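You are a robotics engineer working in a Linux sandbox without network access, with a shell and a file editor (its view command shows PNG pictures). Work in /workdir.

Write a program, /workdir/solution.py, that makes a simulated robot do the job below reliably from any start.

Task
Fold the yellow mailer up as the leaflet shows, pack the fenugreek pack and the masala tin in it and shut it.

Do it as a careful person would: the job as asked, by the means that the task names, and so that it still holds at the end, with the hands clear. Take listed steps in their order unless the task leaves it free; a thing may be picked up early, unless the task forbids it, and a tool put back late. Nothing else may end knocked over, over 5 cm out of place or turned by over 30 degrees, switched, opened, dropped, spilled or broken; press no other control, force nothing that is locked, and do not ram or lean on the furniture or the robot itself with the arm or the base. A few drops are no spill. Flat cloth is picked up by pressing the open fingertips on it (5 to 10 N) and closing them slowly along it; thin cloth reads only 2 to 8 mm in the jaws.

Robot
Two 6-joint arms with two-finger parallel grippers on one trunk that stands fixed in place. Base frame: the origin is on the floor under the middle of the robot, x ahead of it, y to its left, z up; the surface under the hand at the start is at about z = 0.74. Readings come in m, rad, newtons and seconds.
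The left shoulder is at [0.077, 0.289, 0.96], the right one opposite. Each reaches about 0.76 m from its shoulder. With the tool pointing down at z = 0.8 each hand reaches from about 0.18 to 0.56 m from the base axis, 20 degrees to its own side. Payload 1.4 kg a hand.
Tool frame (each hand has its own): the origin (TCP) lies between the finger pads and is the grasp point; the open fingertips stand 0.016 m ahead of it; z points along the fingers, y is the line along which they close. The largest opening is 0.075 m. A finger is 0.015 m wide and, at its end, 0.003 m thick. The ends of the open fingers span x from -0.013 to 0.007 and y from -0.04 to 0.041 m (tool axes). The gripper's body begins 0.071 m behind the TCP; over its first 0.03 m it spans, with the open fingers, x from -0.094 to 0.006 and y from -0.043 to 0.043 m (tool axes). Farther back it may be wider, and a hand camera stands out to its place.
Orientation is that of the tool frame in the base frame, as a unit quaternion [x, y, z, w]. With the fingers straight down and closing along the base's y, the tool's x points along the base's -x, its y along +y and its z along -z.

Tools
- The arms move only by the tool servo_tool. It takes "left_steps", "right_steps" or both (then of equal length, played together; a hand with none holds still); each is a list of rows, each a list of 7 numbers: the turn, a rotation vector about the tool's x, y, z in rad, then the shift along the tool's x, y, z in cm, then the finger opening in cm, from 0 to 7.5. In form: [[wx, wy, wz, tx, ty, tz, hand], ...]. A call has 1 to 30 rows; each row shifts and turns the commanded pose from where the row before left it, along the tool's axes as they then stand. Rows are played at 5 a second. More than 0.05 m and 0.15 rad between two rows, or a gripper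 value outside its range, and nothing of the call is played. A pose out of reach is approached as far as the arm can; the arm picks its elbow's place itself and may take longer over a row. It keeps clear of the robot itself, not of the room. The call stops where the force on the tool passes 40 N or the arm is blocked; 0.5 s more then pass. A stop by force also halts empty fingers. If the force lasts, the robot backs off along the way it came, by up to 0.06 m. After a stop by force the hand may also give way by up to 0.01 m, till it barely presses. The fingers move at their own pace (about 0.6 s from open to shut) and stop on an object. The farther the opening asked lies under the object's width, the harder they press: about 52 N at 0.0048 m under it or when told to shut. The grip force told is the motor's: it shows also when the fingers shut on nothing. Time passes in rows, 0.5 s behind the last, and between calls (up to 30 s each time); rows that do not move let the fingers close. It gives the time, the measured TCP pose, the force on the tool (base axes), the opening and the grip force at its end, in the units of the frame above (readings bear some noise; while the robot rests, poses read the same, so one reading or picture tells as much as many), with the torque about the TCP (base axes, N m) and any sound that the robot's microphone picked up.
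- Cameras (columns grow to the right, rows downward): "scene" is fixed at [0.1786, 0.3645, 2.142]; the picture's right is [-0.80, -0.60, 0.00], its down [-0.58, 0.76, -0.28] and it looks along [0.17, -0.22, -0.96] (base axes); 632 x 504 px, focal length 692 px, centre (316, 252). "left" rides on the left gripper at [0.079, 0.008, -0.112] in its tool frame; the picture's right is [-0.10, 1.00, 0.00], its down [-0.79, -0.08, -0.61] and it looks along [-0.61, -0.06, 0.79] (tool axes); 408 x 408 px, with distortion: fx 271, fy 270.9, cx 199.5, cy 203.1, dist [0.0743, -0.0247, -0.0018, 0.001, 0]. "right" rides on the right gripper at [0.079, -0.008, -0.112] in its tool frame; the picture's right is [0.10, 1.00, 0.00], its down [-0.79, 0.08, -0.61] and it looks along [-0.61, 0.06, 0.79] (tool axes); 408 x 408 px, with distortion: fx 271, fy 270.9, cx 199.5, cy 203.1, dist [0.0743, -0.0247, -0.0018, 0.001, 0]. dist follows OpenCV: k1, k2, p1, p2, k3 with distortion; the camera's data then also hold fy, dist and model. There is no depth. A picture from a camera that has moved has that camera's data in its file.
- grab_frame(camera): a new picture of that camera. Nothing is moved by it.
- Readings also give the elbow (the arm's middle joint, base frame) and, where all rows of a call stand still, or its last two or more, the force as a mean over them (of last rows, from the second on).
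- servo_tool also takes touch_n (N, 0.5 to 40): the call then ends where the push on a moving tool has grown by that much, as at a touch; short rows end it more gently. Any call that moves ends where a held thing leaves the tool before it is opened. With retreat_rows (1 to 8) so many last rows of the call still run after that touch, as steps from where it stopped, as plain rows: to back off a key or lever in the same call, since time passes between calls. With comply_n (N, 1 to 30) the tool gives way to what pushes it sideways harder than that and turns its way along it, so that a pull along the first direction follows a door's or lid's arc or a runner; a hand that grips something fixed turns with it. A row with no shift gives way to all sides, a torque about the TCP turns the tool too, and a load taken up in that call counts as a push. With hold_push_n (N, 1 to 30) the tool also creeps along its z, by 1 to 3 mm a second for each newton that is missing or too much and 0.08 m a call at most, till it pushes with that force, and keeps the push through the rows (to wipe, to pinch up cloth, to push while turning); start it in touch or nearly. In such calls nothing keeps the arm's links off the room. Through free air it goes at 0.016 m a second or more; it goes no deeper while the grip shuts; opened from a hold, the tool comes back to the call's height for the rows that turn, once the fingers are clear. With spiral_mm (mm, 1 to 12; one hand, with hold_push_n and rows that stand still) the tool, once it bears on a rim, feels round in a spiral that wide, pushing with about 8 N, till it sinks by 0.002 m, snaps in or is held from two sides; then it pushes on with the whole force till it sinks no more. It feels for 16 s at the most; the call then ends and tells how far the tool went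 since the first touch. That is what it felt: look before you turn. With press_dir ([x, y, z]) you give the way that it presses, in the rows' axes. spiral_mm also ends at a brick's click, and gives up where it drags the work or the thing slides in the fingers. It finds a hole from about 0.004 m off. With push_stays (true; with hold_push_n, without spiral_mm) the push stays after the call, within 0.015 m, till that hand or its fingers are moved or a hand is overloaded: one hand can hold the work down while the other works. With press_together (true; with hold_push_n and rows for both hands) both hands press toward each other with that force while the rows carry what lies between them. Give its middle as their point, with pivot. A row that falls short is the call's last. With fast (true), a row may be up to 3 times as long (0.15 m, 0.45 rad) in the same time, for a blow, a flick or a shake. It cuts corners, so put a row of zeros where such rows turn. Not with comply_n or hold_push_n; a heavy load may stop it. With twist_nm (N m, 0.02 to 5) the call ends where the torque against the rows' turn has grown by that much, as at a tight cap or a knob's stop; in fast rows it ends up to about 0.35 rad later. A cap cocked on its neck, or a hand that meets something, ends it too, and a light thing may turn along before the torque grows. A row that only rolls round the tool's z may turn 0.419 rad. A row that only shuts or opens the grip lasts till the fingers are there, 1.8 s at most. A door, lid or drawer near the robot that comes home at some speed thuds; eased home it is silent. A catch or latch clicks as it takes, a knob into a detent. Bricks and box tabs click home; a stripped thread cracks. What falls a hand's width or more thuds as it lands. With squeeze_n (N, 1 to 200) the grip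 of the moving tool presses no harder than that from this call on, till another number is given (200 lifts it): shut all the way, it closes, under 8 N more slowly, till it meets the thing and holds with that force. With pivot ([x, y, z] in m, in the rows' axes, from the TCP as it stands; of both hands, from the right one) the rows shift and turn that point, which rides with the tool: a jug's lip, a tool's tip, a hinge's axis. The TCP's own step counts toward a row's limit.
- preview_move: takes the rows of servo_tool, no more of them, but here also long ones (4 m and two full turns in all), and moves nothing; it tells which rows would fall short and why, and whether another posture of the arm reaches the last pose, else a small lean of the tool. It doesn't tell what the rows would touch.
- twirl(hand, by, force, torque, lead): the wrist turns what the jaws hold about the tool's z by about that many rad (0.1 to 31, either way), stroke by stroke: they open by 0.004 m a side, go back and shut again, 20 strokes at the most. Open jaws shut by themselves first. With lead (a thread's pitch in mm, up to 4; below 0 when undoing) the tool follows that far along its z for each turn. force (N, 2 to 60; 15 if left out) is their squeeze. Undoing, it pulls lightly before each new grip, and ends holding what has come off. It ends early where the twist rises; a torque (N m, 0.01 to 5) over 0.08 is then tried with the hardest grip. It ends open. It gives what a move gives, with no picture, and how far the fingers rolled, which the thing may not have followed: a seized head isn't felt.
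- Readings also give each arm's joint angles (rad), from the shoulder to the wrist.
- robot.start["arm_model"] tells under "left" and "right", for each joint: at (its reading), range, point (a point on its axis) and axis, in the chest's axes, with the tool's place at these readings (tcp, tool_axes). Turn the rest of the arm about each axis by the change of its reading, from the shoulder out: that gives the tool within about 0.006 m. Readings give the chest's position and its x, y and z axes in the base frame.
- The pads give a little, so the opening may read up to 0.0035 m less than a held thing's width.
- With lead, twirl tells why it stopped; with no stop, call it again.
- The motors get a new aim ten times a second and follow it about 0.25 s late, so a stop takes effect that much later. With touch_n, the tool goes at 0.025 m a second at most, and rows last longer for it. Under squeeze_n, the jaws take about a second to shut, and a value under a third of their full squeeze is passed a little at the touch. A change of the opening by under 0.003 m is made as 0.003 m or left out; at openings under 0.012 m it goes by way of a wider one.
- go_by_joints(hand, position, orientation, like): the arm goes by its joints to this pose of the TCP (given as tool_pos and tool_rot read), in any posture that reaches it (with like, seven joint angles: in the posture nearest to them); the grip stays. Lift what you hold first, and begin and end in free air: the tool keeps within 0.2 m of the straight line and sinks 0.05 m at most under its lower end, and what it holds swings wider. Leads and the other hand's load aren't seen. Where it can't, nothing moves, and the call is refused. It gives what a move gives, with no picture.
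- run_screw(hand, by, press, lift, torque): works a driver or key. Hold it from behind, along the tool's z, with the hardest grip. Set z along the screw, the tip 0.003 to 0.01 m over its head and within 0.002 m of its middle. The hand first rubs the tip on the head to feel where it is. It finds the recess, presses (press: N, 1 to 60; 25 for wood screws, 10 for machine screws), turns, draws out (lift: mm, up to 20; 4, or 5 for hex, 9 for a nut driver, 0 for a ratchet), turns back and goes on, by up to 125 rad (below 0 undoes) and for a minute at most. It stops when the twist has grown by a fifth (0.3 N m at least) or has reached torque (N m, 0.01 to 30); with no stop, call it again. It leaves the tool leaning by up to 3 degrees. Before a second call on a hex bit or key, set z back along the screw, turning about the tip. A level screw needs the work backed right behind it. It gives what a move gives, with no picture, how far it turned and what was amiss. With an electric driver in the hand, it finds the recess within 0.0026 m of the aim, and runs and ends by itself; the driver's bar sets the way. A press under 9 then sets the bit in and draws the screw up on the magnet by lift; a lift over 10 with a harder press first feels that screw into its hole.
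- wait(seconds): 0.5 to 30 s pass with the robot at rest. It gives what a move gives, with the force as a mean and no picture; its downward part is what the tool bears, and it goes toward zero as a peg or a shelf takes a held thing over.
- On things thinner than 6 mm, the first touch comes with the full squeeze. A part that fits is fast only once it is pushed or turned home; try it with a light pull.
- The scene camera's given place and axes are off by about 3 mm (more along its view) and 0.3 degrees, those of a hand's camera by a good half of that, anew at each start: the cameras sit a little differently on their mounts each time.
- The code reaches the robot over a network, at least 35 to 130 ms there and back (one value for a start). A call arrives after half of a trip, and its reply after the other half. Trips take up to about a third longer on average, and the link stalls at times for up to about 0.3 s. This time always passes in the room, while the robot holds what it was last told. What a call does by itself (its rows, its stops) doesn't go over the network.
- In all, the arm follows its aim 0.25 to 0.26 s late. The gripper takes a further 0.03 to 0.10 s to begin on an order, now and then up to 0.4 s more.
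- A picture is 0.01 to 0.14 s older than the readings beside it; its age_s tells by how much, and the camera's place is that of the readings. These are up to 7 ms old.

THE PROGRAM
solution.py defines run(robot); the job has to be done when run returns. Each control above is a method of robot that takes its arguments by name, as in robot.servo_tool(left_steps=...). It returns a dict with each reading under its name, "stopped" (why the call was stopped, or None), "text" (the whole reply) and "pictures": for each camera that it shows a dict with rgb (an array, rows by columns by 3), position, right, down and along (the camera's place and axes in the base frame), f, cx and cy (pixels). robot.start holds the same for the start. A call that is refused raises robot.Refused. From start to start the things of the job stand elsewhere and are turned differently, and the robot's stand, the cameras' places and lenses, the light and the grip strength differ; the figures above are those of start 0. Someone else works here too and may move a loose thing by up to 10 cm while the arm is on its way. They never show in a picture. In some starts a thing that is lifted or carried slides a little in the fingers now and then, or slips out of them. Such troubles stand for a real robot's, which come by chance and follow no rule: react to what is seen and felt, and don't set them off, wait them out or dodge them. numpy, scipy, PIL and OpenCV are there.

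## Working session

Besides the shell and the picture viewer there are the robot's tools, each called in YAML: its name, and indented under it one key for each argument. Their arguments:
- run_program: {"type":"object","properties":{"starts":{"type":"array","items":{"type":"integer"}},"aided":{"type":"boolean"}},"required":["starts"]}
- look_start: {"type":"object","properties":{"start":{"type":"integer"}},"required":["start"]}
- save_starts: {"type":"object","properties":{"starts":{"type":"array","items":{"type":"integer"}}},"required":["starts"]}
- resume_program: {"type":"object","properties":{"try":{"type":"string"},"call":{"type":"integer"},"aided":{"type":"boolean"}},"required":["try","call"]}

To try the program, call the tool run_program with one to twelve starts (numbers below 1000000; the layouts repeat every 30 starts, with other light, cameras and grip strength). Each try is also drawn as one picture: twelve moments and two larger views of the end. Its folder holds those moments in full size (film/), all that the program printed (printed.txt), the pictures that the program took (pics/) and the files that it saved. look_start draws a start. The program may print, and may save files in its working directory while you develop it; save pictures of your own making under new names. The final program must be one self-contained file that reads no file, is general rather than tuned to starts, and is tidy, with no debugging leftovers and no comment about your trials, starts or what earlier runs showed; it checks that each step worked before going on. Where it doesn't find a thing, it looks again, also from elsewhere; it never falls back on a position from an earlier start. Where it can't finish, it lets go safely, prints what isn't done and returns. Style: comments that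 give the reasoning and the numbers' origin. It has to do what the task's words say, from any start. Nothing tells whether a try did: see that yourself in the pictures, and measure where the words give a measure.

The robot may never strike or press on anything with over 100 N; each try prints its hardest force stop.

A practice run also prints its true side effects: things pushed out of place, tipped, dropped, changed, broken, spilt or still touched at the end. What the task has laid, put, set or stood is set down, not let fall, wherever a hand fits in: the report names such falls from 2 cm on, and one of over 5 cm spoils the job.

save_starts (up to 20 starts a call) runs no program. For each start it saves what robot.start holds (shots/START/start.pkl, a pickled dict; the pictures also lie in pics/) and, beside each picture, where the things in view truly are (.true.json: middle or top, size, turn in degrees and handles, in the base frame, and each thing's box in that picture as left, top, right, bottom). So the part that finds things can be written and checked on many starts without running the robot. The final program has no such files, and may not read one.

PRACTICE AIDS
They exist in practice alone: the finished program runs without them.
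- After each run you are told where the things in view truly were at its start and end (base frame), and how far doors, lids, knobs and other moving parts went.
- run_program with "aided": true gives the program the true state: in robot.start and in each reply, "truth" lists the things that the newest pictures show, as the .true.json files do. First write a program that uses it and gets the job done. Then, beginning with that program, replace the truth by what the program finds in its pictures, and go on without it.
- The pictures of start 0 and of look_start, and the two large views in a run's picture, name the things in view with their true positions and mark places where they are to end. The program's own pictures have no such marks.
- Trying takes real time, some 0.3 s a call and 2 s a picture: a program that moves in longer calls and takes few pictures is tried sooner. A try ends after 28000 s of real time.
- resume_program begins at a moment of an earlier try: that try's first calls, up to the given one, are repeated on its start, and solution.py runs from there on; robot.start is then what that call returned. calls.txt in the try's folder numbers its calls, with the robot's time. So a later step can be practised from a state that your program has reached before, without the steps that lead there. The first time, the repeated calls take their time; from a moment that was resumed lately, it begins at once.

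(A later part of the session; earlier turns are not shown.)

run_program:
  starts: [30,31,32,33,34,35,36,37,38,39,40,41]
  aided: true

```text
start 30: the program ran to its end; ended at 48 s after 28 calls; force stops 0; side effects: none; picture: runs/091_start30/film.png
truly, at the start (base frame, m): yellow mailer middle [0.398, 0.166, 0.741], turned -63.0 degrees; fenugreek pack middle [0.498, -0.222, 0.758], turned -40.0 degrees; yellow mailer inside top [0.402, 0.168, 0.743], turned -63.0 degrees; masala tin middle [0.438, -0.294, 0.758], turned -40.0 degrees; yellow mailer front wall middle [0.316, 0.124, 0.741], turned to 0.0 degrees (shut 90.0, open 0.0); yellow mailer left front ear middle [0.259, 0.238, 0.741], turned to -0.0 degrees (shut 90.0, open 0.0); yellow mailer right front ear middle [0.374, 0.011, 0.741], turned to -0.0 degrees (shut 90.0, open 0.0); yellow mailer left outer wall middle [0.338, 0.287, 0.741], turned to 0.0 degrees (shut 90.0, open 0.0); yellow mailer right outer wall middle [0.459, 0.046, 0.741], turned to 0.0 degrees (shut 90.0, open 0.0); yellow mailer back wall middle [0.482, 0.208, 0.741], turned to -0.0 degrees (shut 90.0, open 0.0); yellow mailer left wall top middle [0.322, 0.318, 0.741], turned to 0.0 degrees (shut 90.0, open 0.0); yellow mailer right wall top middle [0.475, 0.015, 0.741], turned to 0.0 degrees (shut 90.0, open 0.0); yellow mailer left inner wall middle [0.306, 0.348, 0.741], turned to 0.0 degrees (shut 90.0, open 0.0); yellow mailer left back ear middle [0.423, 0.321, 0.741], turned to 0.0 degrees (shut 90.0, open 0.0); yellow mailer right back ear middle [0.538, 0.094, 0.741], turned to 0.0 degrees (shut 90.0, open 0.0); yellow mailer right inner wall middle [0.491, -0.016, 0.741], turned to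 0.0 degrees (shut 90.0, open 0.0)
truly, at the end (base frame, m): yellow mailer middle [0.375, 0.266, 0.765], turned -57.0 degrees; fenugreek pack middle [0.498, -0.222, 0.758], turned -40.0 degrees; yellow mailer inside top [0.378, 0.268, 0.765], turned -57.0 degrees; masala tin middle [0.438, -0.294, 0.758], turned -40.0 degrees; yellow mailer left outer wall middle [0.302, 0.38, 0.765], turned to 0.7 degrees (shut 90.0, open 0.0); bamboo board middle [0.468, -0.258, 0.744], turned -40.0 degrees; yellow mailer left front ear middle [0.234, 0.327, 0.8], turned to 0.8 degrees (shut 90.0, open 0.0); yellow mailer left wall top middle [0.283, 0.409, 0.766], turned to 1.0 degrees (shut 90.0, open 0.0); yellow mailer front wall middle [0.302, 0.219, 0.8], turned to 0.0 degrees (shut 90.0, open 0.0); yellow mailer left back ear middle [0.379, 0.42, 0.743], turned to 0.9 degrees (shut 90.0, open 0.0); yellow mailer left inner wall middle [0.265, 0.438, 0.767], turned to 1.0 degrees (shut 90.0, open 0.0); yellow mailer back wall middle [0.449, 0.314, 0.742], turned to 22.7 degrees (shut 90.0, open 0.0); yellow mailer left lid wing middle [0.464, 0.461, 0.742], turned to 0.0 degrees (shut 90.0, open 0.0); yellow mailer right inner wall middle [0.485, 0.094, 0.765], turned to 0.3 degrees (shut 90.0, open 0.0); yellow mailer lid middle [0.526, 0.363, 0.742], turned to -1.1 degrees (shut 90.0, open 0.0); yellow mailer right front ear middle [0.372, 0.113, 0.799], turned to -0.2 degrees (shut 90.0, open 0.0)
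truly, parts that move: yellow mailer front wall turns from 90 (shut) to 0 (open) degrees: 0 at the start, 0 to 0 on the way, 0 at the end; yellow mailer left front ear turns from 90 (shut) to 0 (open) degrees: -0 at the start, -0 to 0.8 on the way, 0.8 at the end; yellow mailer right front ear turns from 90 (shut) to 0 (open) degrees: -0 at the start, -0.2 to -0 on the way, -0.2 at the end; yellow mailer left outer wall turns from 90 (shut) to 0 (open) degrees: 0 at the start, 0 to 0.7 on the way, 0.7 at the end; yellow mailer right outer wall turns from 90 (shut) to 0 (open) degrees: 0 at the start, -4.9 to 0 on the way, -4.4 at the end; yellow mailer back wall turns from 90 (shut) to 0 (open) degrees: -0 at the start, -0 to 63 on the way, 22.7 at the end; yellow mailer left wall top turns from 90 (shut) to 0 (open) degrees: 0 at the start, 0 to 1 on the way, 1 at the end; yellow mailer right wall top turns from 90 (shut) to 0 (open) degrees: 0 at the start, 0 to 1.2 on the way, 1.2 at the end

start 31: the program ran to its end; ended at 73 s after 38 calls; force stops 0; side effects: none; picture: runs/091_start31/film.png
truly, at the start (base frame, m): yellow mailer middle [0.367, 0.189, 0.741], turned -80.0 degrees; fenugreek pack middle [0.497, -0.226, 0.758], turned 131.0 degrees; yellow mailer inside top [0.371, 0.19, 0.743], turned -80.0 degrees; masala tin middle [0.567, -0.164, 0.758], turned 131.0 degrees; yellow mailer front wall middle [0.276, 0.172, 0.741], turned to 0.0 degrees (shut 90.0, open 0.0); yellow mailer right front ear middle [0.3, 0.047, 0.741], turned to -0.0 degrees (shut 90.0, open 0.0); yellow mailer right outer wall middle [0.391, 0.056, 0.741], turned to 0.0 degrees (shut 90.0, open 0.0); yellow mailer right wall top middle [0.398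, 0.022, 0.741], turned to 0.0 degrees (shut 90.0, open 0.0); yellow mailer back wall middle [0.459, 0.206, 0.741], turned to -0.0 degrees (shut 90.0, open 0.0); yellow mailer left front ear middle [0.254, 0.298, 0.741], turned to -0.0 degrees (shut 90.0, open 0.0); yellow mailer right inner wall middle [0.404, -0.012, 0.741], turned to 0.0 degrees (shut 90.0, open 0.0); yellow mailer right back ear middle [0.48, 0.08, 0.741], turned to 0.0 degrees (shut 90.0, open 0.0); yellow t-shirt middle [0.583, -0.441, 0.772], its own corners (two of the hem, then the upper outer ends) [[0.504, -0.445, 0.741], [0.576, -0.437, 0.741], [0.632, -0.539, 0.741], [0.528, -0.364, 0.741]], the middle of its top edge [0.667, -0.464, 0.745], 21% lying open; yellow mailer left outer wall middle [0.343, 0.322, 0.741], turned to 0.0 degrees (shut 90.0, open 0.0); yellow mailer left wall top middle [0.337, 0.356, 0.741], turned to 0.0 degrees (shut 90.0, open 0.0); yellow mailer left back ear middle [0.435, 0.331, 0.741], turned to 0.0 degrees (shut 90.0, open 0.0)
truly, at the end (base frame, m): yellow mailer middle [0.39, 0.189, 0.742], turned -78.0 degrees; fenugreek pack middle [0.497, -0.226, 0.758], turned 131.0 degrees; yellow mailer inside top [0.394, 0.19, 0.743], turned -78.0 degrees; masala tin middle [0.567, -0.164, 0.758], turned 131.0 degrees; yellow mailer right front ear middle [0.342, 0.049, 0.769], turned to 0.0 degrees (shut 90.0, open 0.0); yellow mailer right wall top middle [0.424, 0.023, 0.742], turned to 0.2 degrees (shut 90.0, open 0.0); yellow mailer right outer wall middle [0.417, 0.057, 0.742], turned to 0.1 degrees (shut 90.0, open 0.0); yellow mailer right inner wall middle [0.431, -0.011, 0.742], turned to 0.3 degrees (shut 90.0, open 0.0); yellow mailer front wall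 middle [0.316, 0.174, 0.77], turned to 64.5 degrees (shut 90.0, open 0.0); yellow mailer right back ear middle [0.502, 0.082, 0.754], turned to -0.4 degrees (shut 90.0, open 0.0); yellow mailer left front ear middle [0.292, 0.299, 0.769], turned to 1.0 degrees (shut 90.0, open 0.0); yellow mailer right lid wing middle [0.584, 0.111, 0.791], turned to -0.0 degrees (shut 90.0, open 0.0); yellow mailer back wall middle [0.478, 0.207, 0.754], turned to 24.1 degrees (shut 90.0, open 0.0); yellow mailer left wall top middle [0.356, 0.355, 0.742], turned to 0.6 degrees (shut 90.0, open 0.0); yellow mailer left inner wall middle [0.349, 0.389, 0.742], turned to 0.5 degrees (shut 90.0, open 0.0); yellow mailer left outer wall middle [0.363, 0.321, 0.742], turned to 0.0 degrees (shut 90.0, open 0.0)
truly, parts that move: yellow mailer front wall turns from 90 (shut) to 0 (open) degrees: 0 at the start, 0 to 112.8 on the way, 64.5 at the end; yellow mailer right front ear turns from 90 (shut) to 0 (open) degrees: -0 at the start, -0 to -0 on the way, 0 at the end; yellow mailer right outer wall turns from 90 (shut) to 0 (open) degrees: 0 at the start, -4.3 to 2.6 on the way, 0.1 at the end; yellow mailer right wall top turns from 90 (shut) to 0 (open) degrees: 0 at the start, 0 to 1.9 on the way, 0.2 at the end; yellow mailer back wall turns from 90 (shut) to 0 (open) degrees: -0 at the start, -0 to 62.9 on the way, 24.1 at the end; yellow mailer left front ear turns from 90 (shut) to 0 (open) degrees: -0 at the start, -0 to 1 on the way, 1 at the end; yellow mailer right inner wall turns from 90 (shut) to 0 (open) degrees: 0 at the start, 0 to 0.6 on the way, 0.3 at the end; yellow mailer right back ear turns from 90 (shut) to 0 (open) degrees: 0 at the start, -5.1 to 0 on the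 way, -0.4 at the end

start 32: the program ran to its end; ended at 122 s after 59 calls; force stops 0; side effects: none; picture: runs/091_start32/film.png
truly, at the start (base frame, m): yellow mailer middle [0.307, 0.238, 0.741], turned -115.0 degrees; fenugreek pack middle [0.392, -0.155, 0.758], turned 115.0 degrees; yellow mailer inside top [0.311, 0.236, 0.743], turned -115.0 degrees; masala tin middle [0.477, -0.115, 0.758], turned 115.0 degrees; yellow mailer left outer wall middle [0.364, 0.36, 0.741], turned to 0.0 degrees (shut 90.0, open 0.0); yellow mailer left wall top middle [0.379, 0.392, 0.741], turned to 0.0 degrees (shut 90.0, open 0.0); yellow mailer left back ear middle [0.444, 0.315, 0.741], turned to 0.0 degrees (shut 90.0, open 0.0); yellow mailer left inner wall middle [0.394, 0.423, 0.741], turned to 0.0 degrees (shut 90.0, open 0.0); yellow mailer left front ear middle [0.278, 0.392, 0.741], turned to -0.0 degrees (shut 90.0, open 0.0); yellow mailer back wall middle [0.392, 0.198, 0.741], turned to -0.0 degrees (shut 90.0, open 0.0); yellow t-shirt middle [0.533, -0.39, 0.772], its own corners (two of the hem, then the upper outer ends) [[0.454, -0.395, 0.741], [0.526, -0.387, 0.741], [0.582, -0.489, 0.741], [0.478, -0.313, 0.741]], the middle of its top edge [0.617, -0.414, 0.745], 21% lying open; yellow mailer front wall middle [0.223, 0.277, 0.741], turned to 0.0 degrees (shut 90.0, open 0.0); yellow mailer left lid wing middle [0.524, 0.264, 0.741], turned to 0.0 degrees (shut 90.0, open 0.0); yellow mailer lid middle [0.474, 0.16, 0.741], turned to -0.0 degrees (shut 90.0, open 0.0); yellow mailer right outer wall middle [0.25, 0.116, 0.741], turned to 0.0 degrees (shut 90.0, open 0.0); yellow mailer right back ear middle [0.336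, 0.084, 0.741], turned to 0.0 degrees (shut 90.0, open 0.0)
truly, at the end (base frame, m): yellow mailer middle [0.327, 0.229, 0.742], turned -116.0 degrees; fenugreek pack middle [0.392, -0.155, 0.758], turned 115.0 degrees; yellow mailer inside top [0.331, 0.228, 0.743], turned -116.0 degrees; masala tin middle [0.477, -0.115, 0.758], turned 115.0 degrees; yellow mailer right lid wing middle [0.431, 0.049, 0.794], turned to 0.0 degrees (shut 90.0, open 0.0); yellow mailer right back ear middle [0.35, 0.076, 0.754], turned to -0.0 degrees (shut 90.0, open 0.0); yellow mailer left front ear middle [0.32, 0.375, 0.77], turned to 0.9 degrees (shut 90.0, open 0.0); yellow mailer right inner wall middle [0.236, 0.047, 0.742], turned to 0.0 degrees (shut 90.0, open 0.0); yellow mailer right wall top middle [0.252, 0.077, 0.742], turned to 0.0 degrees (shut 90.0, open 0.0); yellow mailer front wall middle [0.262, 0.262, 0.771], turned to 69.8 degrees (shut 90.0, open 0.0); yellow mailer right outer wall middle [0.267, 0.109, 0.742], turned to 0.0 degrees (shut 90.0, open 0.0); bamboo board middle [0.434, -0.135, 0.744], turned 115.0 degrees; yellow mailer right front ear middle [0.206, 0.147, 0.77], turned to 0.6 degrees (shut 90.0, open 0.0); yellow mailer left outer wall middle [0.387, 0.35, 0.742], turned to 0.2 degrees (shut 90.0, open 0.0); yellow mailer left wall top middle [0.403, 0.382, 0.742], turned to 0.2 degrees (shut 90.0, open 0.0); yellow mailer lid middle [0.482, 0.153, 0.794], turned to -0.3 degrees (shut 90.0, open 0.0)
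truly, parts that move: yellow mailer left outer wall turns from 90 (shut) to 0 (open) degrees: 0 at the start, 0 to 1.9 on the way, 0.2 at the end; yellow mailer left wall top turns from 90 (shut) to 0 (open) degrees: 0 at the start, 0 to 0.2 on the way, 0.2 at the end; yellow mailer left back ear turns from 90 (shut) to 0 (open) degrees: 0 at the start, -3.7 to 1.3 on the way, 1.3 at the end; yellow mailer left inner wall turns from 90 (shut) to 0 (open) degrees: 0 at the start, 0 to 0 on the way, 0 at the end; yellow mailer left front ear turns from 90 (shut) to 0 (open) degrees: -0 at the start, -0 to 1.5 on the way, 0.9 at the end; yellow mailer back wall turns from 90 (shut) to 0 (open) degrees: -0 at the start, -0 to 64.2 on the way, 25.5 at the end; yellow mailer front wall turns from 90 (shut) to 0 (open) degrees: 0 at the start, 0 to 121.9 on the way, 69.8 at the end; yellow mailer left lid wing turns from 90 (shut) to 0 (open) degrees: 0 at the start, 0 to 0 on the way, 0 at the end

start 33: the program ran to its end; ended at 99 s after 50 calls; force stops 0; side effects: none; picture: runs/091_start33/film.png
truly, at the start (base frame, m): yellow mailer middle [0.4, 0.069, 0.741], turned -68.0 degrees; fenugreek pack middle [0.519, -0.301, 0.758], turned 84.0 degrees; yellow mailer inside top [0.404, 0.071, 0.743], turned -68.0 degrees; masala tin middle [0.612, -0.311, 0.758], turned 84.0 degrees; yellow mailer left inner wall middle [0.324, 0.259, 0.741], turned to 0.0 degrees (shut 90.0, open 0.0); yellow mailer left wall top middle [0.336, 0.227, 0.741], turned to 0.0 degrees (shut 90.0, open 0.0); yellow mailer left outer wall middle [0.349, 0.195, 0.741], turned to 0.0 degrees (shut 90.0, open 0.0); yellow mailer left back ear middle [0.437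, 0.222, 0.741], turned to 0.0 degrees (shut 90.0, open 0.0); yellow mailer left front ear middle [0.267, 0.153, 0.741], turned to -0.0 degrees (shut 90.0, open 0.0); yellow mailer left lid wing middle [0.529, 0.246, 0.741], turned to 0.0 degrees (shut 90.0, open 0.0); yellow t-shirt middle [0.633, -0.591, 0.772], its own corners (two of the hem, then the upper outer ends) [[0.554, -0.595, 0.741], [0.626, -0.587, 0.741], [0.682, -0.689, 0.741], [0.578, -0.514, 0.741]], the middle of its top edge [0.717, -0.614, 0.745], 21% lying open; bamboo board middle [0.566, -0.306, 0.744], turned 84.0 degrees; yellow mailer back wall middle [0.486, 0.104, 0.741], turned to -0.0 degrees (shut 90.0, open 0.0)
truly, at the end (base frame, m): yellow mailer middle [0.391, 0.066, 0.742], turned -68.0 degrees; fenugreek pack middle [0.519, -0.301, 0.758], turned 84.0 degrees; yellow mailer inside top [0.395, 0.068, 0.743], turned -68.0 degrees; masala tin middle [0.612, -0.311, 0.758], turned 84.0 degrees; yellow mailer left lid wing middle [0.51, 0.238, 0.792], turned to 0.0 degrees (shut 90.0, open 0.0); yellow mailer left back ear middle [0.427, 0.218, 0.754], turned to -0.1 degrees (shut 90.0, open 0.0); yellow mailer right front ear middle [0.376, -0.077, 0.771], turned to -1.1 degrees (shut 90.0, open 0.0); yellow mailer left inner wall middle [0.315, 0.256, 0.743], turned to 0.8 degrees (shut 90.0, open 0.0); yellow mailer left wall top middle [0.328, 0.224, 0.742], turned to 1.1 degrees (shut 90.0, open 0.0); yellow mailer left outer wall middle [0.341, 0.192, 0.742], turned to 0.0 degrees (shut 90.0, open 0.0); yellow mailer lid middle [0.552, 0.13, 0.792], turned to -0.4 degrees (shut 90.0, open 0.0); yellow mailer left front ear middle [0.282, 0.16, 0.771], turned to -1.1 degrees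 (shut 90.0, open 0.0); yellow mailer right wall top middle [0.454, -0.092, 0.742], turned to 0.0 degrees (shut 90.0, open 0.0); yellow mailer right inner wall middle [0.467, -0.123, 0.742], turned to 0.0 degrees (shut 90.0, open 0.0); yellow mailer right outer wall middle [0.441, -0.059, 0.742], turned to 0.0 degrees (shut 90.0, open 0.0); yellow mailer tuck flap middle [0.627, 0.16, 0.828], turned to 0.1 degrees (shut 90.0, open 0.0)
truly, parts that move: yellow mailer left inner wall turns from 90 (shut) to 0 (open) degrees: 0 at the start, 0 to 0.8 on the way, 0.8 at the end; yellow mailer left wall top turns from 90 (shut) to 0 (open) degrees: 0 at the start, 0 to 1.6 on the way, 1.1 at the end; yellow mailer left outer wall turns from 90 (shut) to 0 (open) degrees: 0 at the start, -1.9 to 0.3 on the way, 0 at the end; yellow mailer left back ear turns from 90 (shut) to 0 (open) degrees: 0 at the start, -4.7 to 0 on the way, -0.1 at the end; yellow mailer left front ear turns from 90 (shut) to 0 (open) degrees: -0 at the start, -6.8 to -0 on the way, -1.1 at the end; yellow mailer left lid wing turns from 90 (shut) to 0 (open) degrees: 0 at the start, 0 to 0 on the way, 0 at the end; yellow mailer back wall turns from 90 (shut) to 0 (open) degrees: -0 at the start, -0 to 62.4 on the way, 24.5 at the end; yellow mailer right front ear turns from 90 (shut) to 0 (open) degrees: -0 at the start, -6.8 to 0.4 on the way, -1.1 at the end

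start 34: the program ran to its end; ended at 156 s after 85 calls; force stops 1, the hardest at 40 N; side effects: none; picture: runs/091_start34/film.png
truly, at the start (base frame, m): yellow mailer middle [0.461, 0.095, 0.741], turned -77.0 degrees; fenugreek pack middle [0.5, -0.307, 0.758], turned -87.0 degrees; yellow mailer inside top [0.465, 0.096, 0.743], turned -77.0 degrees; masala tin middle [0.406, -0.312, 0.758], turned -87.0 degrees; yellow mailer left inner wall middle [0.417, 0.294, 0.741], turned to 0.0 degrees (shut 90.0, open 0.0); yellow mailer left wall top middle [0.424, 0.261, 0.741], turned to 0.0 degrees (shut 90.0, open 0.0); yellow mailer left outer wall middle [0.432, 0.227, 0.741], turned to 0.0 degrees (shut 90.0, open 0.0); yellow mailer left front ear middle [0.344, 0.2, 0.741], turned to -0.0 degrees (shut 90.0, open 0.0); yellow mailer left back ear middle [0.523, 0.239, 0.741], turned to 0.0 degrees (shut 90.0, open 0.0); bamboo board middle [0.453, -0.309, 0.744], turned -87.0 degrees; yellow mailer left lid wing middle [0.617, 0.248, 0.741], turned to 0.0 degrees (shut 90.0, open 0.0); blue napkin middle [0.692, 0.668, 0.765], its own corners [[0.65, 0.676, 0.741], [0.688, 0.778, 0.741], [0.642, 0.687, 0.789], [0.757, 0.544, 0.743]], 21% lying open; yellow t-shirt middle [0.683, -0.541, 0.772], its own corners (two of the hem, then the upper outer ends) [[0.604, -0.545, 0.741], [0.676, -0.537, 0.741], [0.732, -0.639, 0.741], [0.628, -0.464, 0.741]], the middle of its top edge [0.767, -0.564, 0.745], 21% lying open
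truly, at the end (base frame, m): yellow mailer middle [0.485, 0.091, 0.742], turned -83.0 degrees; fenugreek pack middle [0.5, -0.307, 0.758], turned -87.0 degrees; yellow mailer inside top [0.489, 0.092, 0.743], turned -83.0 degrees; masala tin middle [0.406, -0.312, 0.758], turned -87.0 degrees; yellow mailer left front ear middle [0.391, 0.208, 0.765], turned to 1.2 degrees (shut 90.0, open 0.0); yellow mailer right front ear middle [0.421, -0.045, 0.765], turned to 1.0 degrees (shut 90.0, open 0.0); yellow mailer right inner wall middle [0.51, -0.111, 0.742], turned to 0.0 degrees (shut 90.0, open 0.0); yellow mailer right wall top middle [0.505, -0.077, 0.742], turned to 0.0 degrees (shut 90.0, open 0.0); yellow mailer right outer wall middle [0.501, -0.043, 0.742], turned to -0.0 degrees (shut 90.0, open 0.0); yellow mailer front wall middle [0.404, 0.082, 0.766], turned to 50.2 degrees (shut 90.0, open 0.0); yellow mailer right back ear middle [0.589, -0.025, 0.754], turned to 0.8 degrees (shut 90.0, open 0.0); bamboo board middle [0.453, -0.309, 0.744], turned -87.0 degrees; yellow mailer left outer wall middle [0.469, 0.225, 0.741], turned to -0.0 degrees (shut 90.0, open 0.0); yellow mailer left wall top middle [0.465, 0.26, 0.742], turned to 1.1 degrees (shut 90.0, open 0.0); yellow mailer right lid wing middle [0.672, -0.003, 0.792], turned to 0.2 degrees (shut 90.0, open 0.0); yellow mailer left inner wall middle [0.461, 0.294, 0.743], turned to 0.8 degrees (shut 90.0, open 0.0)
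truly, parts that move: yellow mailer left inner wall turns from 90 (shut) to 0 (open) degrees: 0 at the start, 0 to 0.8 on the way, 0.8 at the end; yellow mailer left wall top turns from 90 (shut) to 0 (open) degrees: 0 at the start, 0 to 1.3 on the way, 1.1 at the end; yellow mailer left outer wall turns from 90 (shut) to 0 (open) degrees: 0 at the start, -0.5 to 0 on the way, -0 at the end; yellow mailer left front ear turns from 90 (shut) to 0 (open) degrees: -0 at the start, -0 to 1.3 on the way, 1.2 at the end; yellow mailer left back ear turns from 90 (shut) to 0 (open) degrees: 0 at the start, -0.7 to 3.6 on the way, 0.8 at the end; yellow mailer left lid wing turns from 90 (shut) to 0 (open) degrees: 0 at the start, -0.2 to 1 on the way, 0.2 at the end; yellow mailer right inner wall turns from 90 (shut) to 0 (open) degrees: 0 at the start, 0 to 0 on the way, 0 at the end; yellow mailer right wall top turns from 90 (shut) to 0 (open) degrees: 0 at the start, 0 to 0 on the way, 0 at the end

start 35: the program ran to its end; ended at 207 s after 92 calls; force stops 0; side effects: none; picture: runs/091_start35/film.png
truly, at the start (base frame, m): yellow mailer middle [0.369, 0.042, 0.741], turned -112.0 degrees; fenugreek pack middle [0.512, -0.346, 0.758], turned -109.0 degrees; yellow mailer inside top [0.373, 0.04, 0.743], turned -112.0 degrees; masala tin middle [0.423, -0.316, 0.758], turned -109.0 degrees; yellow mailer front wall middle [0.283, 0.076, 0.741], turned to 0.0 degrees (shut 90.0, open 0.0); yellow mailer right front ear middle [0.237, -0.043, 0.741], turned to -0.0 degrees (shut 90.0, open 0.0); yellow mailer left front ear middle [0.331, 0.194, 0.741], turned to -0.0 degrees (shut 90.0, open 0.0); yellow mailer right outer wall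 middle [0.32, -0.084, 0.741], turned to 0.0 degrees (shut 90.0, open 0.0); yellow mailer right wall top middle [0.307, -0.116, 0.741], turned to 0.0 degrees (shut 90.0, open 0.0); yellow mailer left outer wall middle [0.419, 0.167, 0.741], turned to 0.0 degrees (shut 90.0, open 0.0); yellow mailer back wall middle [0.456, 0.008, 0.741], turned to -0.0 degrees (shut 90.0, open 0.0); yellow mailer right inner wall middle [0.294, -0.148, 0.741], turned to 0.0 degrees (shut 90.0, open 0.0); yellow mailer left wall top middle [0.432, 0.2, 0.741], turned to 0.0 degrees (shut 90.0, open 0.0); yellow mailer right back ear middle [0.408, -0.11, 0.741], turned to 0.0 degrees (shut 90.0, open 0.0); yellow mailer left back ear middle [0.502, 0.126, 0.741], turned to 0.0 degrees (shut 90.0, open 0.0); yellow mailer left inner wall middle [0.445, 0.232, 0.741], turned to 0.0 degrees (shut 90.0, open 0.0)
truly, at the end (base frame, m): yellow mailer middle [0.388, 0.041, 0.742], turned -119.0 degrees; fenugreek pack middle [0.512, -0.346, 0.758], turned -109.0 degrees; yellow mailer inside top [0.391, 0.039, 0.743], turned -119.0 degrees; masala tin middle [0.423, -0.316, 0.758], turned -109.0 degrees; yellow mailer right lid wing middle [0.485, -0.146, 0.79], turned to -0.0 degrees (shut 90.0, open 0.0); yellow mailer right back ear middle [0.403, -0.114, 0.754], turned to -0.0 degrees (shut 90.0, open 0.0); bamboo board middle [0.467, -0.331, 0.744], turned -109.0 degrees; yellow mailer right inner wall middle [0.288, -0.138, 0.742], turned to 0.1 degrees (shut 90.0, open 0.0); yellow mailer right wall top middle [0.305, -0.108, 0.742], turned to 0.1 degrees (shut 90.0, open 0.0); yellow mailer left front ear middle [0.391, 0.185, 0.771], turned to -1.2 degrees (shut 90.0, open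 0.0); yellow mailer right outer wall middle [0.322, -0.077, 0.742], turned to 0.0 degrees (shut 90.0, open 0.0); yellow mailer lid middle [0.54, -0.044, 0.79], turned to -0.5 degrees (shut 90.0, open 0.0); yellow mailer right front ear middle [0.267, -0.038, 0.771], turned to -1.2 degrees (shut 90.0, open 0.0); yellow mailer tuck flap middle [0.611, -0.084, 0.824], turned to 0.1 degrees (shut 90.0, open 0.0); yellow mailer back wall middle [0.467, -0.004, 0.754], turned to 23.5 degrees (shut 90.0, open 0.0); yellow mailer left wall top middle [0.47, 0.189, 0.742], turned to 0.6 degrees (shut 90.0, open 0.0)
truly, parts that move: yellow mailer front wall turns from 90 (shut) to 0 (open) degrees: 0 at the start, 0 to 138.3 on the way, 80.1 at the end; yellow mailer right front ear turns from 90 (shut) to 0 (open) degrees: -0 at the start, -5.3 to 0.1 on the way, -1.2 at the end; yellow mailer left front ear turns from 90 (shut) to 0 (open) degrees: -0 at the start, -5.3 to 3.4 on the way, -1.2 at the end; yellow mailer right outer wall turns from 90 (shut) to 0 (open) degrees: 0 at the start, 0 to 0.2 on the way, 0 at the end; yellow mailer right wall top turns from 90 (shut) to 0 (open) degrees: 0 at the start, 0 to 0.1 on the way, 0.1 at the end; yellow mailer left outer wall turns from 90 (shut) to 0 (open) degrees: 0 at the start, 0 to 4 on the way, 0 at the end; yellow mailer back wall turns from 90 (shut) to 0 (open) degrees: -0 at the start, -0 to 60.9 on the way, 23.5 at the end; yellow mailer right inner wall turns from 90 (shut) to 0 (open) degrees: 0 at the start, 0 to 0.1 on the way, 0.1 at the end

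start 36: the program ran to its end; ended at 158 s after 74 calls; force stops 0; side effects: none; picture: runs/091_start36/film.png
truly, at the start (base frame, m): yellow mailer middle [0.447, 0.14, 0.741], turned -123.0 degrees; fenugreek pack middle [0.542, -0.228, 0.758], turned -63.0 degrees; yellow mailer inside top [0.45, 0.138, 0.743], turned -123.0 degrees; masala tin middle [0.458, -0.271, 0.758], turned -63.0 degrees; yellow mailer front wall middle [0.369, 0.19, 0.741], turned to 0.0 degrees (shut 90.0, open 0.0); yellow mailer right front ear middle [0.301, 0.083, 0.741], turned to -0.0 degrees (shut 90.0, open 0.0); yellow mailer right outer wall middle [0.374, 0.026, 0.741], turned to 0.0 degrees (shut 90.0, open 0.0); yellow mailer left front ear middle [0.439, 0.296, 0.741], turned to -0.0 degrees (shut 90.0, open 0.0); yellow mailer right wall top middle [0.355, -0.003, 0.741], turned to 0.0 degrees (shut 90.0, open 0.0); yellow mailer back wall middle [0.525, 0.089, 0.741], turned to -0.0 degrees (shut 90.0, open 0.0); yellow mailer left outer wall middle [0.52, 0.253, 0.741], turned to 0.0 degrees (shut 90.0, open 0.0); yellow mailer right inner wall middle [0.336, -0.032, 0.741], turned to 0.0 degrees (shut 90.0, open 0.0); yellow mailer right back ear middle [0.455, -0.017, 0.741], turned to 0.0 degrees (shut 90.0, open 0.0); yellow mailer left wall top middle [0.539, 0.282, 0.741], turned to 0.0 degrees (shut 90.0, open 0.0); yellow mailer left back ear middle [0.593, 0.197, 0.741], turned to 0.0 degrees (shut 90.0, open 0.0); yellow mailer left inner wall middle [0.558, 0.311, 0.741], turned to 0.0 degrees (shut 90.0, open 0.0)
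truly, at the end (base frame, m): yellow mailer middle [0.383, 0.184, 0.742], turned -153.0 degrees; fenugreek pack middle [0.542, -0.228, 0.758], turned -63.0 degrees; yellow mailer inside top [0.385, 0.18, 0.743], turned -153.0 degrees; masala tin middle [0.458, -0.271, 0.758], turned -63.0 degrees; yellow mailer front wall middle [0.352, 0.243, 0.772], turned to 80.4 degrees (shut 90.0, open 0.0); yellow mailer tuck flap middle [0.494, -0.032, 0.848], turned to 0.3 degrees (shut 90.0, open 0.0); yellow mailer left front ear middle [0.465, 0.302, 0.771], turned to -1.1 degrees (shut 90.0, open 0.0); yellow mailer right lid wing middle [0.357, -0.019, 0.804], turned to 1.3 degrees (shut 90.0, open 0.0); yellow mailer right front ear middle [0.239, 0.185, 0.771], turned to -1.1 degrees (shut 90.0, open 0.0); bamboo board middle [0.5, -0.249, 0.744], turned -63.0 degrees; yellow mailer lid middle [0.459, 0.035, 0.804], turned to 0.6 degrees (shut 90.0, open 0.0); yellow mailer left outer wall middle [0.503, 0.246, 0.741], turned to -0.0 degrees (shut 90.0, open 0.0); yellow mailer left wall top middle [0.534, 0.262, 0.742], turned to 1.2 degrees (shut 90.0, open 0.0); yellow mailer back wall middle [0.423, 0.105, 0.757], turned to 30.0 degrees (shut 90.0, open 0.0); yellow mailer right outer wall middle [0.263, 0.122, 0.742], turned to -0.0 degrees (shut 90.0, open 0.0); yellow mailer left back ear middle [0.536, 0.164, 0.756], turned to -0.6 degrees (shut 90.0, open 0.0)
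truly, parts that move: yellow mailer front wall turns from 90 (shut) to 0 (open) degrees: 0 at the start, 0 to 139.3 on the way, 80.4 at the end; yellow mailer right front ear turns from 90 (shut) to 0 (open) degrees: -0 at the start, -6.7 to 0.9 on the way, -1.1 at the end; yellow mailer right outer wall turns from 90 (shut) to 0 (open) degrees: 0 at the start, -0.1 to 3.3 on the way, -0 at the end; yellow mailer left front ear turns from 90 (shut) to 0 (open) degrees: -0 at the start, -6.7 to 0.2 on the way, -1.1 at the end; yellow mailer right wall top turns from 90 (shut) to 0 (open) degrees: 0 at the start, 0 to 0.8 on the way, 0.8 at the end; yellow mailer back wall turns from 90 (shut) to 0 (open) degrees: -0 at the start, -0 to 62.2 on the way, 30 at the end; yellow mailer left outer wall turns from 90 (shut) to 0 (open) degrees: 0 at the start, 0 to 1.4 on the way, -0 at the end; yellow mailer right inner wall turns from 90 (shut) to 0 (open) degrees: 0 at the start, 0 to 0 on the way, -0 at the end

start 37: the program ran to its end; ended at 375 s after 175 calls; force stops 0; side effects: none; picture: runs/091_start37/film.png
truly, at the start (base frame, m): yellow mailer middle [0.386, 0.103, 0.742], turned -111.0 degrees; fenugreek pack middle [0.363, -0.203, 0.758], turned 52.0 degrees; yellow mailer inside top [0.39, 0.102, 0.743], turned -111.0 degrees; masala tin middle [0.437, -0.261, 0.758], turned 52.0 degrees; yellow mailer front wall middle [0.299, 0.136, 0.742], turned to -0.0 degrees (shut 90.0, open 0.0); yellow mailer right front ear middle [0.255, 0.017, 0.742], turned to -0.0 degrees (shut 90.0, open 0.0); yellow mailer right outer wall middle [0.338, -0.023, 0.742], turned to -0.0 degrees (shut 90.0, open 0.0); yellow mailer back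 wall middle [0.473, 0.07, 0.742], turned to -0.0 degrees (shut 90.0, open 0.0); yellow mailer left front ear middle [0.345, 0.255, 0.742], turned to -0.0 degrees (shut 90.0, open 0.0); yellow mailer right wall top middle [0.325, -0.056, 0.742], turned to 0.0 degrees (shut 90.0, open 0.0); yellow mailer left outer wall middle [0.434, 0.229, 0.742], turned to -0.0 degrees (shut 90.0, open 0.0); yellow mailer right back ear middle [0.426, -0.049, 0.742], turned to -0.0 degrees (shut 90.0, open 0.0); yellow mailer right inner wall middle [0.313, -0.088, 0.742], turned to 0.0 degrees (shut 90.0, open 0.0); yellow mailer left wall top middle [0.446, 0.262, 0.742], turned to 0.0 degrees (shut 90.0, open 0.0); yellow mailer left back ear middle [0.517, 0.19, 0.742], turned to 0.0 degrees (shut 90.0, open 0.0); yellow mailer left inner wall middle [0.458, 0.294, 0.742], turned to 0.0 degrees (shut 90.0, open 0.0)
truly, at the end (base frame, m): yellow mailer middle [0.323, 0.158, 0.742], turned -148.0 degrees; fenugreek pack middle [0.379, -0.218, 0.758], turned 49.0 degrees; yellow mailer inside top [0.325, 0.155, 0.743], turned -148.0 degrees; masala tin middle [0.45, -0.28, 0.758], turned 49.0 degrees; yellow mailer front wall middle [0.287, 0.215, 0.772], turned to 80.1 degrees (shut 90.0, open 0.0); yellow mailer left front ear middle [0.395, 0.283, 0.771], turned to -1.1 degrees (shut 90.0, open 0.0); bamboo board middle [0.415, -0.25, 0.744], turned 48.0 degrees; yellow mailer right lid wing middle [0.273, 0.021, 0.862], turned to 1.4 degrees (shut 90.0, open 0.0); yellow mailer tuck flap middle [0.381, 0.066, 0.947], turned to 0.8 degrees (shut 90.0, open 0.0); yellow mailer lid middle [0.37, 0.082, 0.861], turned to 0.4 degrees (shut 90.0, open 0.0); yellow mailer left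 outer wall middle [0.437, 0.23, 0.742], turned to -0.0 degrees (shut 90.0, open 0.0); yellow mailer right front ear middle [0.179, 0.147, 0.771], turned to -1.1 degrees (shut 90.0, open 0.0); yellow mailer left wall top middle [0.467, 0.248, 0.742], turned to 0.9 degrees (shut 90.0, open 0.0); yellow mailer left lid wing middle [0.468, 0.144, 0.862], turned to -0.0 degrees (shut 90.0, open 0.0); yellow mailer right back ear middle [0.251, 0.033, 0.771], turned to 1.3 degrees (shut 90.0, open 0.0); yellow mailer back wall middle [0.36, 0.1, 0.772], turned to 76.8 degrees (shut 90.0, open 0.0)
truly, parts that move: yellow mailer front wall turns from 90 (shut) to 0 (open) degrees: -0 at the start, -0 to 139.7 on the way, 80.1 at the end; yellow mailer right front ear turns from 90 (shut) to 0 (open) degrees: -0 at the start, -7.2 to 0.6 on the way, -1.1 at the end; yellow mailer right outer wall turns from 90 (shut) to 0 (open) degrees: -0 at the start, -0.3 to 0.8 on the way, 0.1 at the end; yellow mailer back wall turns from 90 (shut) to 0 (open) degrees: -0 at the start, -0 to 115 on the way, 76.8 at the end; yellow mailer left front ear turns from 90 (shut) to 0 (open) degrees: -0 at the start, -7.2 to 0.6 on the way, -1.1 at the end; yellow mailer right wall top turns from 90 (shut) to 0 (open) degrees: 0 at the start, -0.3 to 1.2 on the way, -0.2 at the end; yellow mailer left outer wall turns from 90 (shut) to 0 (open) degrees: -0 at the start, -0.1 to 0.6 on the way, -0 at the end; yellow mailer right back ear turns from 90 (shut) to 0 (open) degrees: -0 at the start, -3.4 to 1.3 on the way, 1.3 at the end

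start 38: the program ran to its end; ended at 105 s after 45 calls; force stops 0; side effects: none; picture: runs/091_start38/film.png
truly, at the start (base frame, m): yellow mailer middle [0.437, 0.282, 0.741], turned -67.0 degrees; fenugreek pack middle [0.509, -0.112, 0.758], turned -37.0 degrees; yellow mailer inside top [0.44, 0.283, 0.743], turned -67.0 degrees; masala tin middle [0.452, -0.186, 0.758], turned -37.0 degrees; yellow mailer front wall middle [0.351, 0.246, 0.741], turned to 0.0 degrees (shut 90.0, open 0.0); yellow mailer left front ear middle [0.303, 0.364, 0.741], turned to -0.0 degrees (shut 90.0, open 0.0); yellow mailer left outer wall middle [0.385, 0.406, 0.741], turned to 0.0 degrees (shut 90.0, open 0.0); yellow mailer right front ear middle [0.401, 0.129, 0.741], turned to -0.0 degrees (shut 90.0, open 0.0); yellow mailer left wall top middle [0.371, 0.438, 0.741], turned to 0.0 degrees (shut 90.0, open 0.0); yellow mailer left inner wall middle [0.358, 0.47, 0.741], turned to 0.0 degrees (shut 90.0, open 0.0); yellow mailer right outer wall middle [0.489, 0.157, 0.741], turned to 0.0 degrees (shut 90.0, open 0.0); yellow mailer back wall middle [0.523, 0.318, 0.741], turned to -0.0 degrees (shut 90.0, open 0.0); yellow mailer left back ear middle [0.472, 0.435, 0.741], turned to 0.0 degrees (shut 90.0, open 0.0); yellow mailer right wall top middle [0.502, 0.125, 0.741], turned to 0.0 degrees (shut 90.0, open 0.0); yellow t-shirt middle [0.633, -0.39, 0.772], its own corners (two of the hem, then the upper outer ends) [[0.554, -0.395, 0.741], [0.626, -0.387, 0.741], [0.682, -0.489, 0.741], [0.578, -0.313, 0.741]], the middle of its top edge [0.717, -0.413, 0.745], 21% lying open; yellow mailer right inner wall middle [0.515, 0.093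, 0.741], turned to 0.0 degrees (shut 90.0, open 0.0)
truly, at the end (base frame, m): yellow mailer middle [0.438, 0.279, 0.743], turned -63.0 degrees; fenugreek pack middle [0.509, -0.112, 0.758], turned -37.0 degrees; yellow mailer inside top [0.441, 0.281, 0.744], turned -63.0 degrees; masala tin middle [0.452, -0.186, 0.758], turned -37.0 degrees; yellow mailer left front ear middle [0.317, 0.361, 0.773], turned to 0.5 degrees (shut 90.0, open 0.0); yellow mailer right front ear middle [0.431, 0.133, 0.773], turned to -0.2 degrees (shut 90.0, open 0.0); yellow mailer right inner wall middle [0.53, 0.097, 0.744], turned to 0.5 degrees (shut 90.0, open 0.0); yellow mailer right wall top middle [0.514, 0.127, 0.743], turned to 0.6 degrees (shut 90.0, open 0.0); yellow mailer left inner wall middle [0.346, 0.461, 0.744], turned to 0.5 degrees (shut 90.0, open 0.0); yellow mailer left wall top middle [0.361, 0.431, 0.743], turned to 0.6 degrees (shut 90.0, open 0.0); yellow mailer right outer wall middle [0.499, 0.158, 0.743], turned to 0.3 degrees (shut 90.0, open 0.0); yellow mailer left outer wall middle [0.377, 0.4, 0.743], turned to 0.3 degrees (shut 90.0, open 0.0); bamboo board middle [0.48, -0.149, 0.744], turned -37.0 degrees; yellow mailer right back ear middle [0.575, 0.205, 0.753], turned to -0.5 degrees (shut 90.0, open 0.0); yellow mailer front wall middle [0.373, 0.247, 0.774], turned to 68.8 degrees (shut 90.0, open 0.0); yellow mailer left back ear middle [0.46, 0.433, 0.753], turned to -0.0 degrees (shut 90.0, open 0.0)
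truly, parts that move: yellow mailer front wall turns from 90 (shut) to 0 (open) degrees: 0 at the start, 0 to 120.1 on the way, 68.8 at the end; yellow mailer left front ear turns from 90 (shut) to 0 (open) degrees: -0 at the start, -0 to 0.5 on the way, 0.5 at the end; yellow mailer left outer wall turns from 90 (shut) to 0 (open) degrees: 0 at the start, 0 to 0.5 on the way, 0.3 at the end; yellow mailer right front ear turns from 90 (shut) to 0 (open) degrees: -0 at the start, -0.2 to -0 on the way, -0.2 at the end; yellow mailer left wall top turns from 90 (shut) to 0 (open) degrees: 0 at the start, 0 to 0.6 on the way, 0.6 at the end; yellow mailer left inner wall turns from 90 (shut) to 0 (open) degrees: 0 at the start, 0 to 0.5 on the way, 0.5 at the end; yellow mailer right outer wall turns from 90 (shut) to 0 (open) degrees: 0 at the start, -5 to 0.5 on the way, 0.3 at the end; yellow mailer back wall turns from 90 (shut) to 0 (open) degrees: -0 at the start, -0 to 62 on the way, 23.3 at the end

start 39: the program ran to its end; ended at 142 s after 63 calls; force stops 0; side effects: parcel board was pushed out of place; picture: runs/091_start39/film.png
truly, at the start (base frame, m): yellow mailer middle [0.345, 0.129, 0.741], turned -127.0 degrees; fenugreek pack middle [0.378, -0.214, 0.758], turned 109.0 degrees; yellow mailer inside top [0.348, 0.127, 0.743], turned -127.0 degrees; masala tin middle [0.467, -0.184, 0.758], turned 109.0 degrees; yellow t-shirt middle [0.533, -0.491, 0.772], its own corners (two of the hem, then the upper outer ends) [[0.454, -0.495, 0.741], [0.526, -0.487, 0.741], [0.582, -0.589, 0.741], [0.478, -0.414, 0.741]], the middle of its top edge [0.617, -0.514, 0.745], 21% lying open; yellow mailer right front ear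 middle [0.196, 0.082, 0.741], turned to -0.0 degrees (shut 90.0, open 0.0); yellow mailer front wall middle [0.271, 0.185, 0.741], turned to 0.0 degrees (shut 90.0, open 0.0); yellow mailer right outer wall middle [0.264, 0.021, 0.741], turned to 0.0 degrees (shut 90.0, open 0.0); yellow mailer right wall top middle [0.244, -0.007, 0.741], turned to 0.0 degrees (shut 90.0, open 0.0); yellow mailer right inner wall middle [0.223, -0.035, 0.741], turned to 0.0 degrees (shut 90.0, open 0.0); yellow mailer right back ear middle [0.343, -0.028, 0.741], turned to 0.0 degrees (shut 90.0, open 0.0); yellow mailer back wall middle [0.42, 0.073, 0.741], turned to -0.0 degrees (shut 90.0, open 0.0); yellow mailer left front ear middle [0.348, 0.286, 0.741], turned to -0.0 degrees (shut 90.0, open 0.0); yellow mailer left outer wall middle [0.426, 0.237, 0.741], turned to 0.0 degrees (shut 90.0, open 0.0); yellow mailer left wall top middle [0.447, 0.265, 0.741], turned to 0.0 degrees (shut 90.0, open 0.0); yellow mailer left back ear middle [0.495, 0.176, 0.741], turned to 0.0 degrees (shut 90.0, open 0.0)
truly, at the end (base frame, m): yellow mailer middle [0.38, -0.032, 0.771], turned -111.0 degrees; fenugreek pack middle [0.403, -0.283, 0.758], turned 74.0 degrees; yellow mailer inside top [0.384, -0.033, 0.77], turned -111.0 degrees; masala tin middle [0.494, -0.305, 0.758], turned 75.0 degrees; yellow mailer right front ear middle [0.291, -0.134, 0.829], turned to -1.1 degrees (shut 90.0, open 0.0); yellow mailer right outer wall middle [0.332, -0.158, 0.771], turned to 0.2 degrees (shut 90.0, open 0.0); yellow mailer right wall top middle [0.319, -0.19, 0.771], turned to -0.0 degrees (shut 90.0, open 0.0); yellow mailer front wall middle [0.338, -0.015, 0.83], turned to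 78.7 degrees (shut 90.0, open 0.0); yellow mailer right inner wall middle [0.307, -0.222, 0.771], turned to -0.0 degrees (shut 90.0, open 0.0); yellow mailer right back ear middle [0.413, -0.181, 0.742], turned to 0.1 degrees (shut 90.0, open 0.0); yellow mailer back wall middle [0.46, -0.063, 0.742], turned to 27.6 degrees (shut 90.0, open 0.0); yellow mailer right lid wing middle [0.505, -0.204, 0.742], turned to 0.3 degrees (shut 90.0, open 0.0); bamboo board middle [0.447, -0.296, 0.744], turned 74.0 degrees; yellow mailer left front ear middle [0.383, 0.104, 0.829], turned to -1.1 degrees (shut 90.0, open 0.0); yellow mailer left inner wall middle [0.454, 0.158, 0.771], turned to -0.0 degrees (shut 90.0, open 0.0); yellow mailer lid middle [0.546, -0.096, 0.742], turned to 0.4 degrees (shut 90.0, open 0.0)
truly, parts that move: yellow mailer right front ear turns from 90 (shut) to 0 (open) degrees: -0 at the start, -6 to -0 on the way, -1.1 at the end; yellow mailer front wall turns from 90 (shut) to 0 (open) degrees: 0 at the start, 0 to 138.8 on the way, 78.7 at the end; yellow mailer right outer wall turns from 90 (shut) to 0 (open) degrees: 0 at the start, 0 to 0.2 on the way, 0.2 at the end; yellow mailer right wall top turns from 90 (shut) to 0 (open) degrees: 0 at the start, 0 to 0 on the way, -0 at the end; yellow mailer right inner wall turns from 90 (shut) to 0 (open) degrees: 0 at the start, 0 to 0 on the way, -0 at the end; yellow mailer right back ear turns from 90 (shut) to 0 (open) degrees: 0 at the start, 0 to 0.1 on the way, 0.1 at the end; yellow mailer back wall turns from 90 (shut) to 0 (open) degrees: -0 at the start, -0 to 62.8 on the way, 27.6 at the end; yellow mailer left front ear turns from 90 (shut) to 0 (open) degrees: -0 at the start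, -6 to 1.7 on the way, -1.1 at the end

start 40: the program ran to its end; ended at 72 s after 39 calls; force stops 0; side effects: none; picture: runs/091_start40/film.png
truly, at the start (base frame, m): yellow mailer middle [0.498, 0.186, 0.741], turned -65.0 degrees; fenugreek pack middle [0.527, -0.17, 0.758], turned -81.0 degrees; yellow mailer inside top [0.501, 0.188, 0.743], turned -65.0 degrees; masala tin middle [0.434, -0.185, 0.758], turned -81.0 degrees; yellow mailer left inner wall middle [0.411, 0.371, 0.741], turned to 0.0 degrees (shut 90.0, open 0.0); yellow mailer left wall top middle [0.426, 0.34, 0.741], turned to 0.0 degrees (shut 90.0, open 0.0); yellow mailer left outer wall middle [0.44, 0.309, 0.741], turned to 0.0 degrees (shut 90.0, open 0.0); yellow mailer left front ear middle [0.361, 0.263, 0.741], turned to -0.0 degrees (shut 90.0, open 0.0); yellow mailer left back ear middle [0.527, 0.341, 0.741], turned to 0.0 degrees (shut 90.0, open 0.0); yellow t-shirt middle [0.683, -0.441, 0.772], its own corners (two of the hem, then the upper outer ends) [[0.604, -0.445, 0.741], [0.676, -0.437, 0.741], [0.732, -0.539, 0.741], [0.628, -0.364, 0.741]], the middle of its top edge [0.767, -0.464, 0.745], 21% lying open; bamboo board middle [0.48, -0.177, 0.744], turned -81.0 degrees; yellow mailer left lid wing middle [0.617, 0.37, 0.741], turned to 0.0 degrees (shut 90.0, open 0.0)
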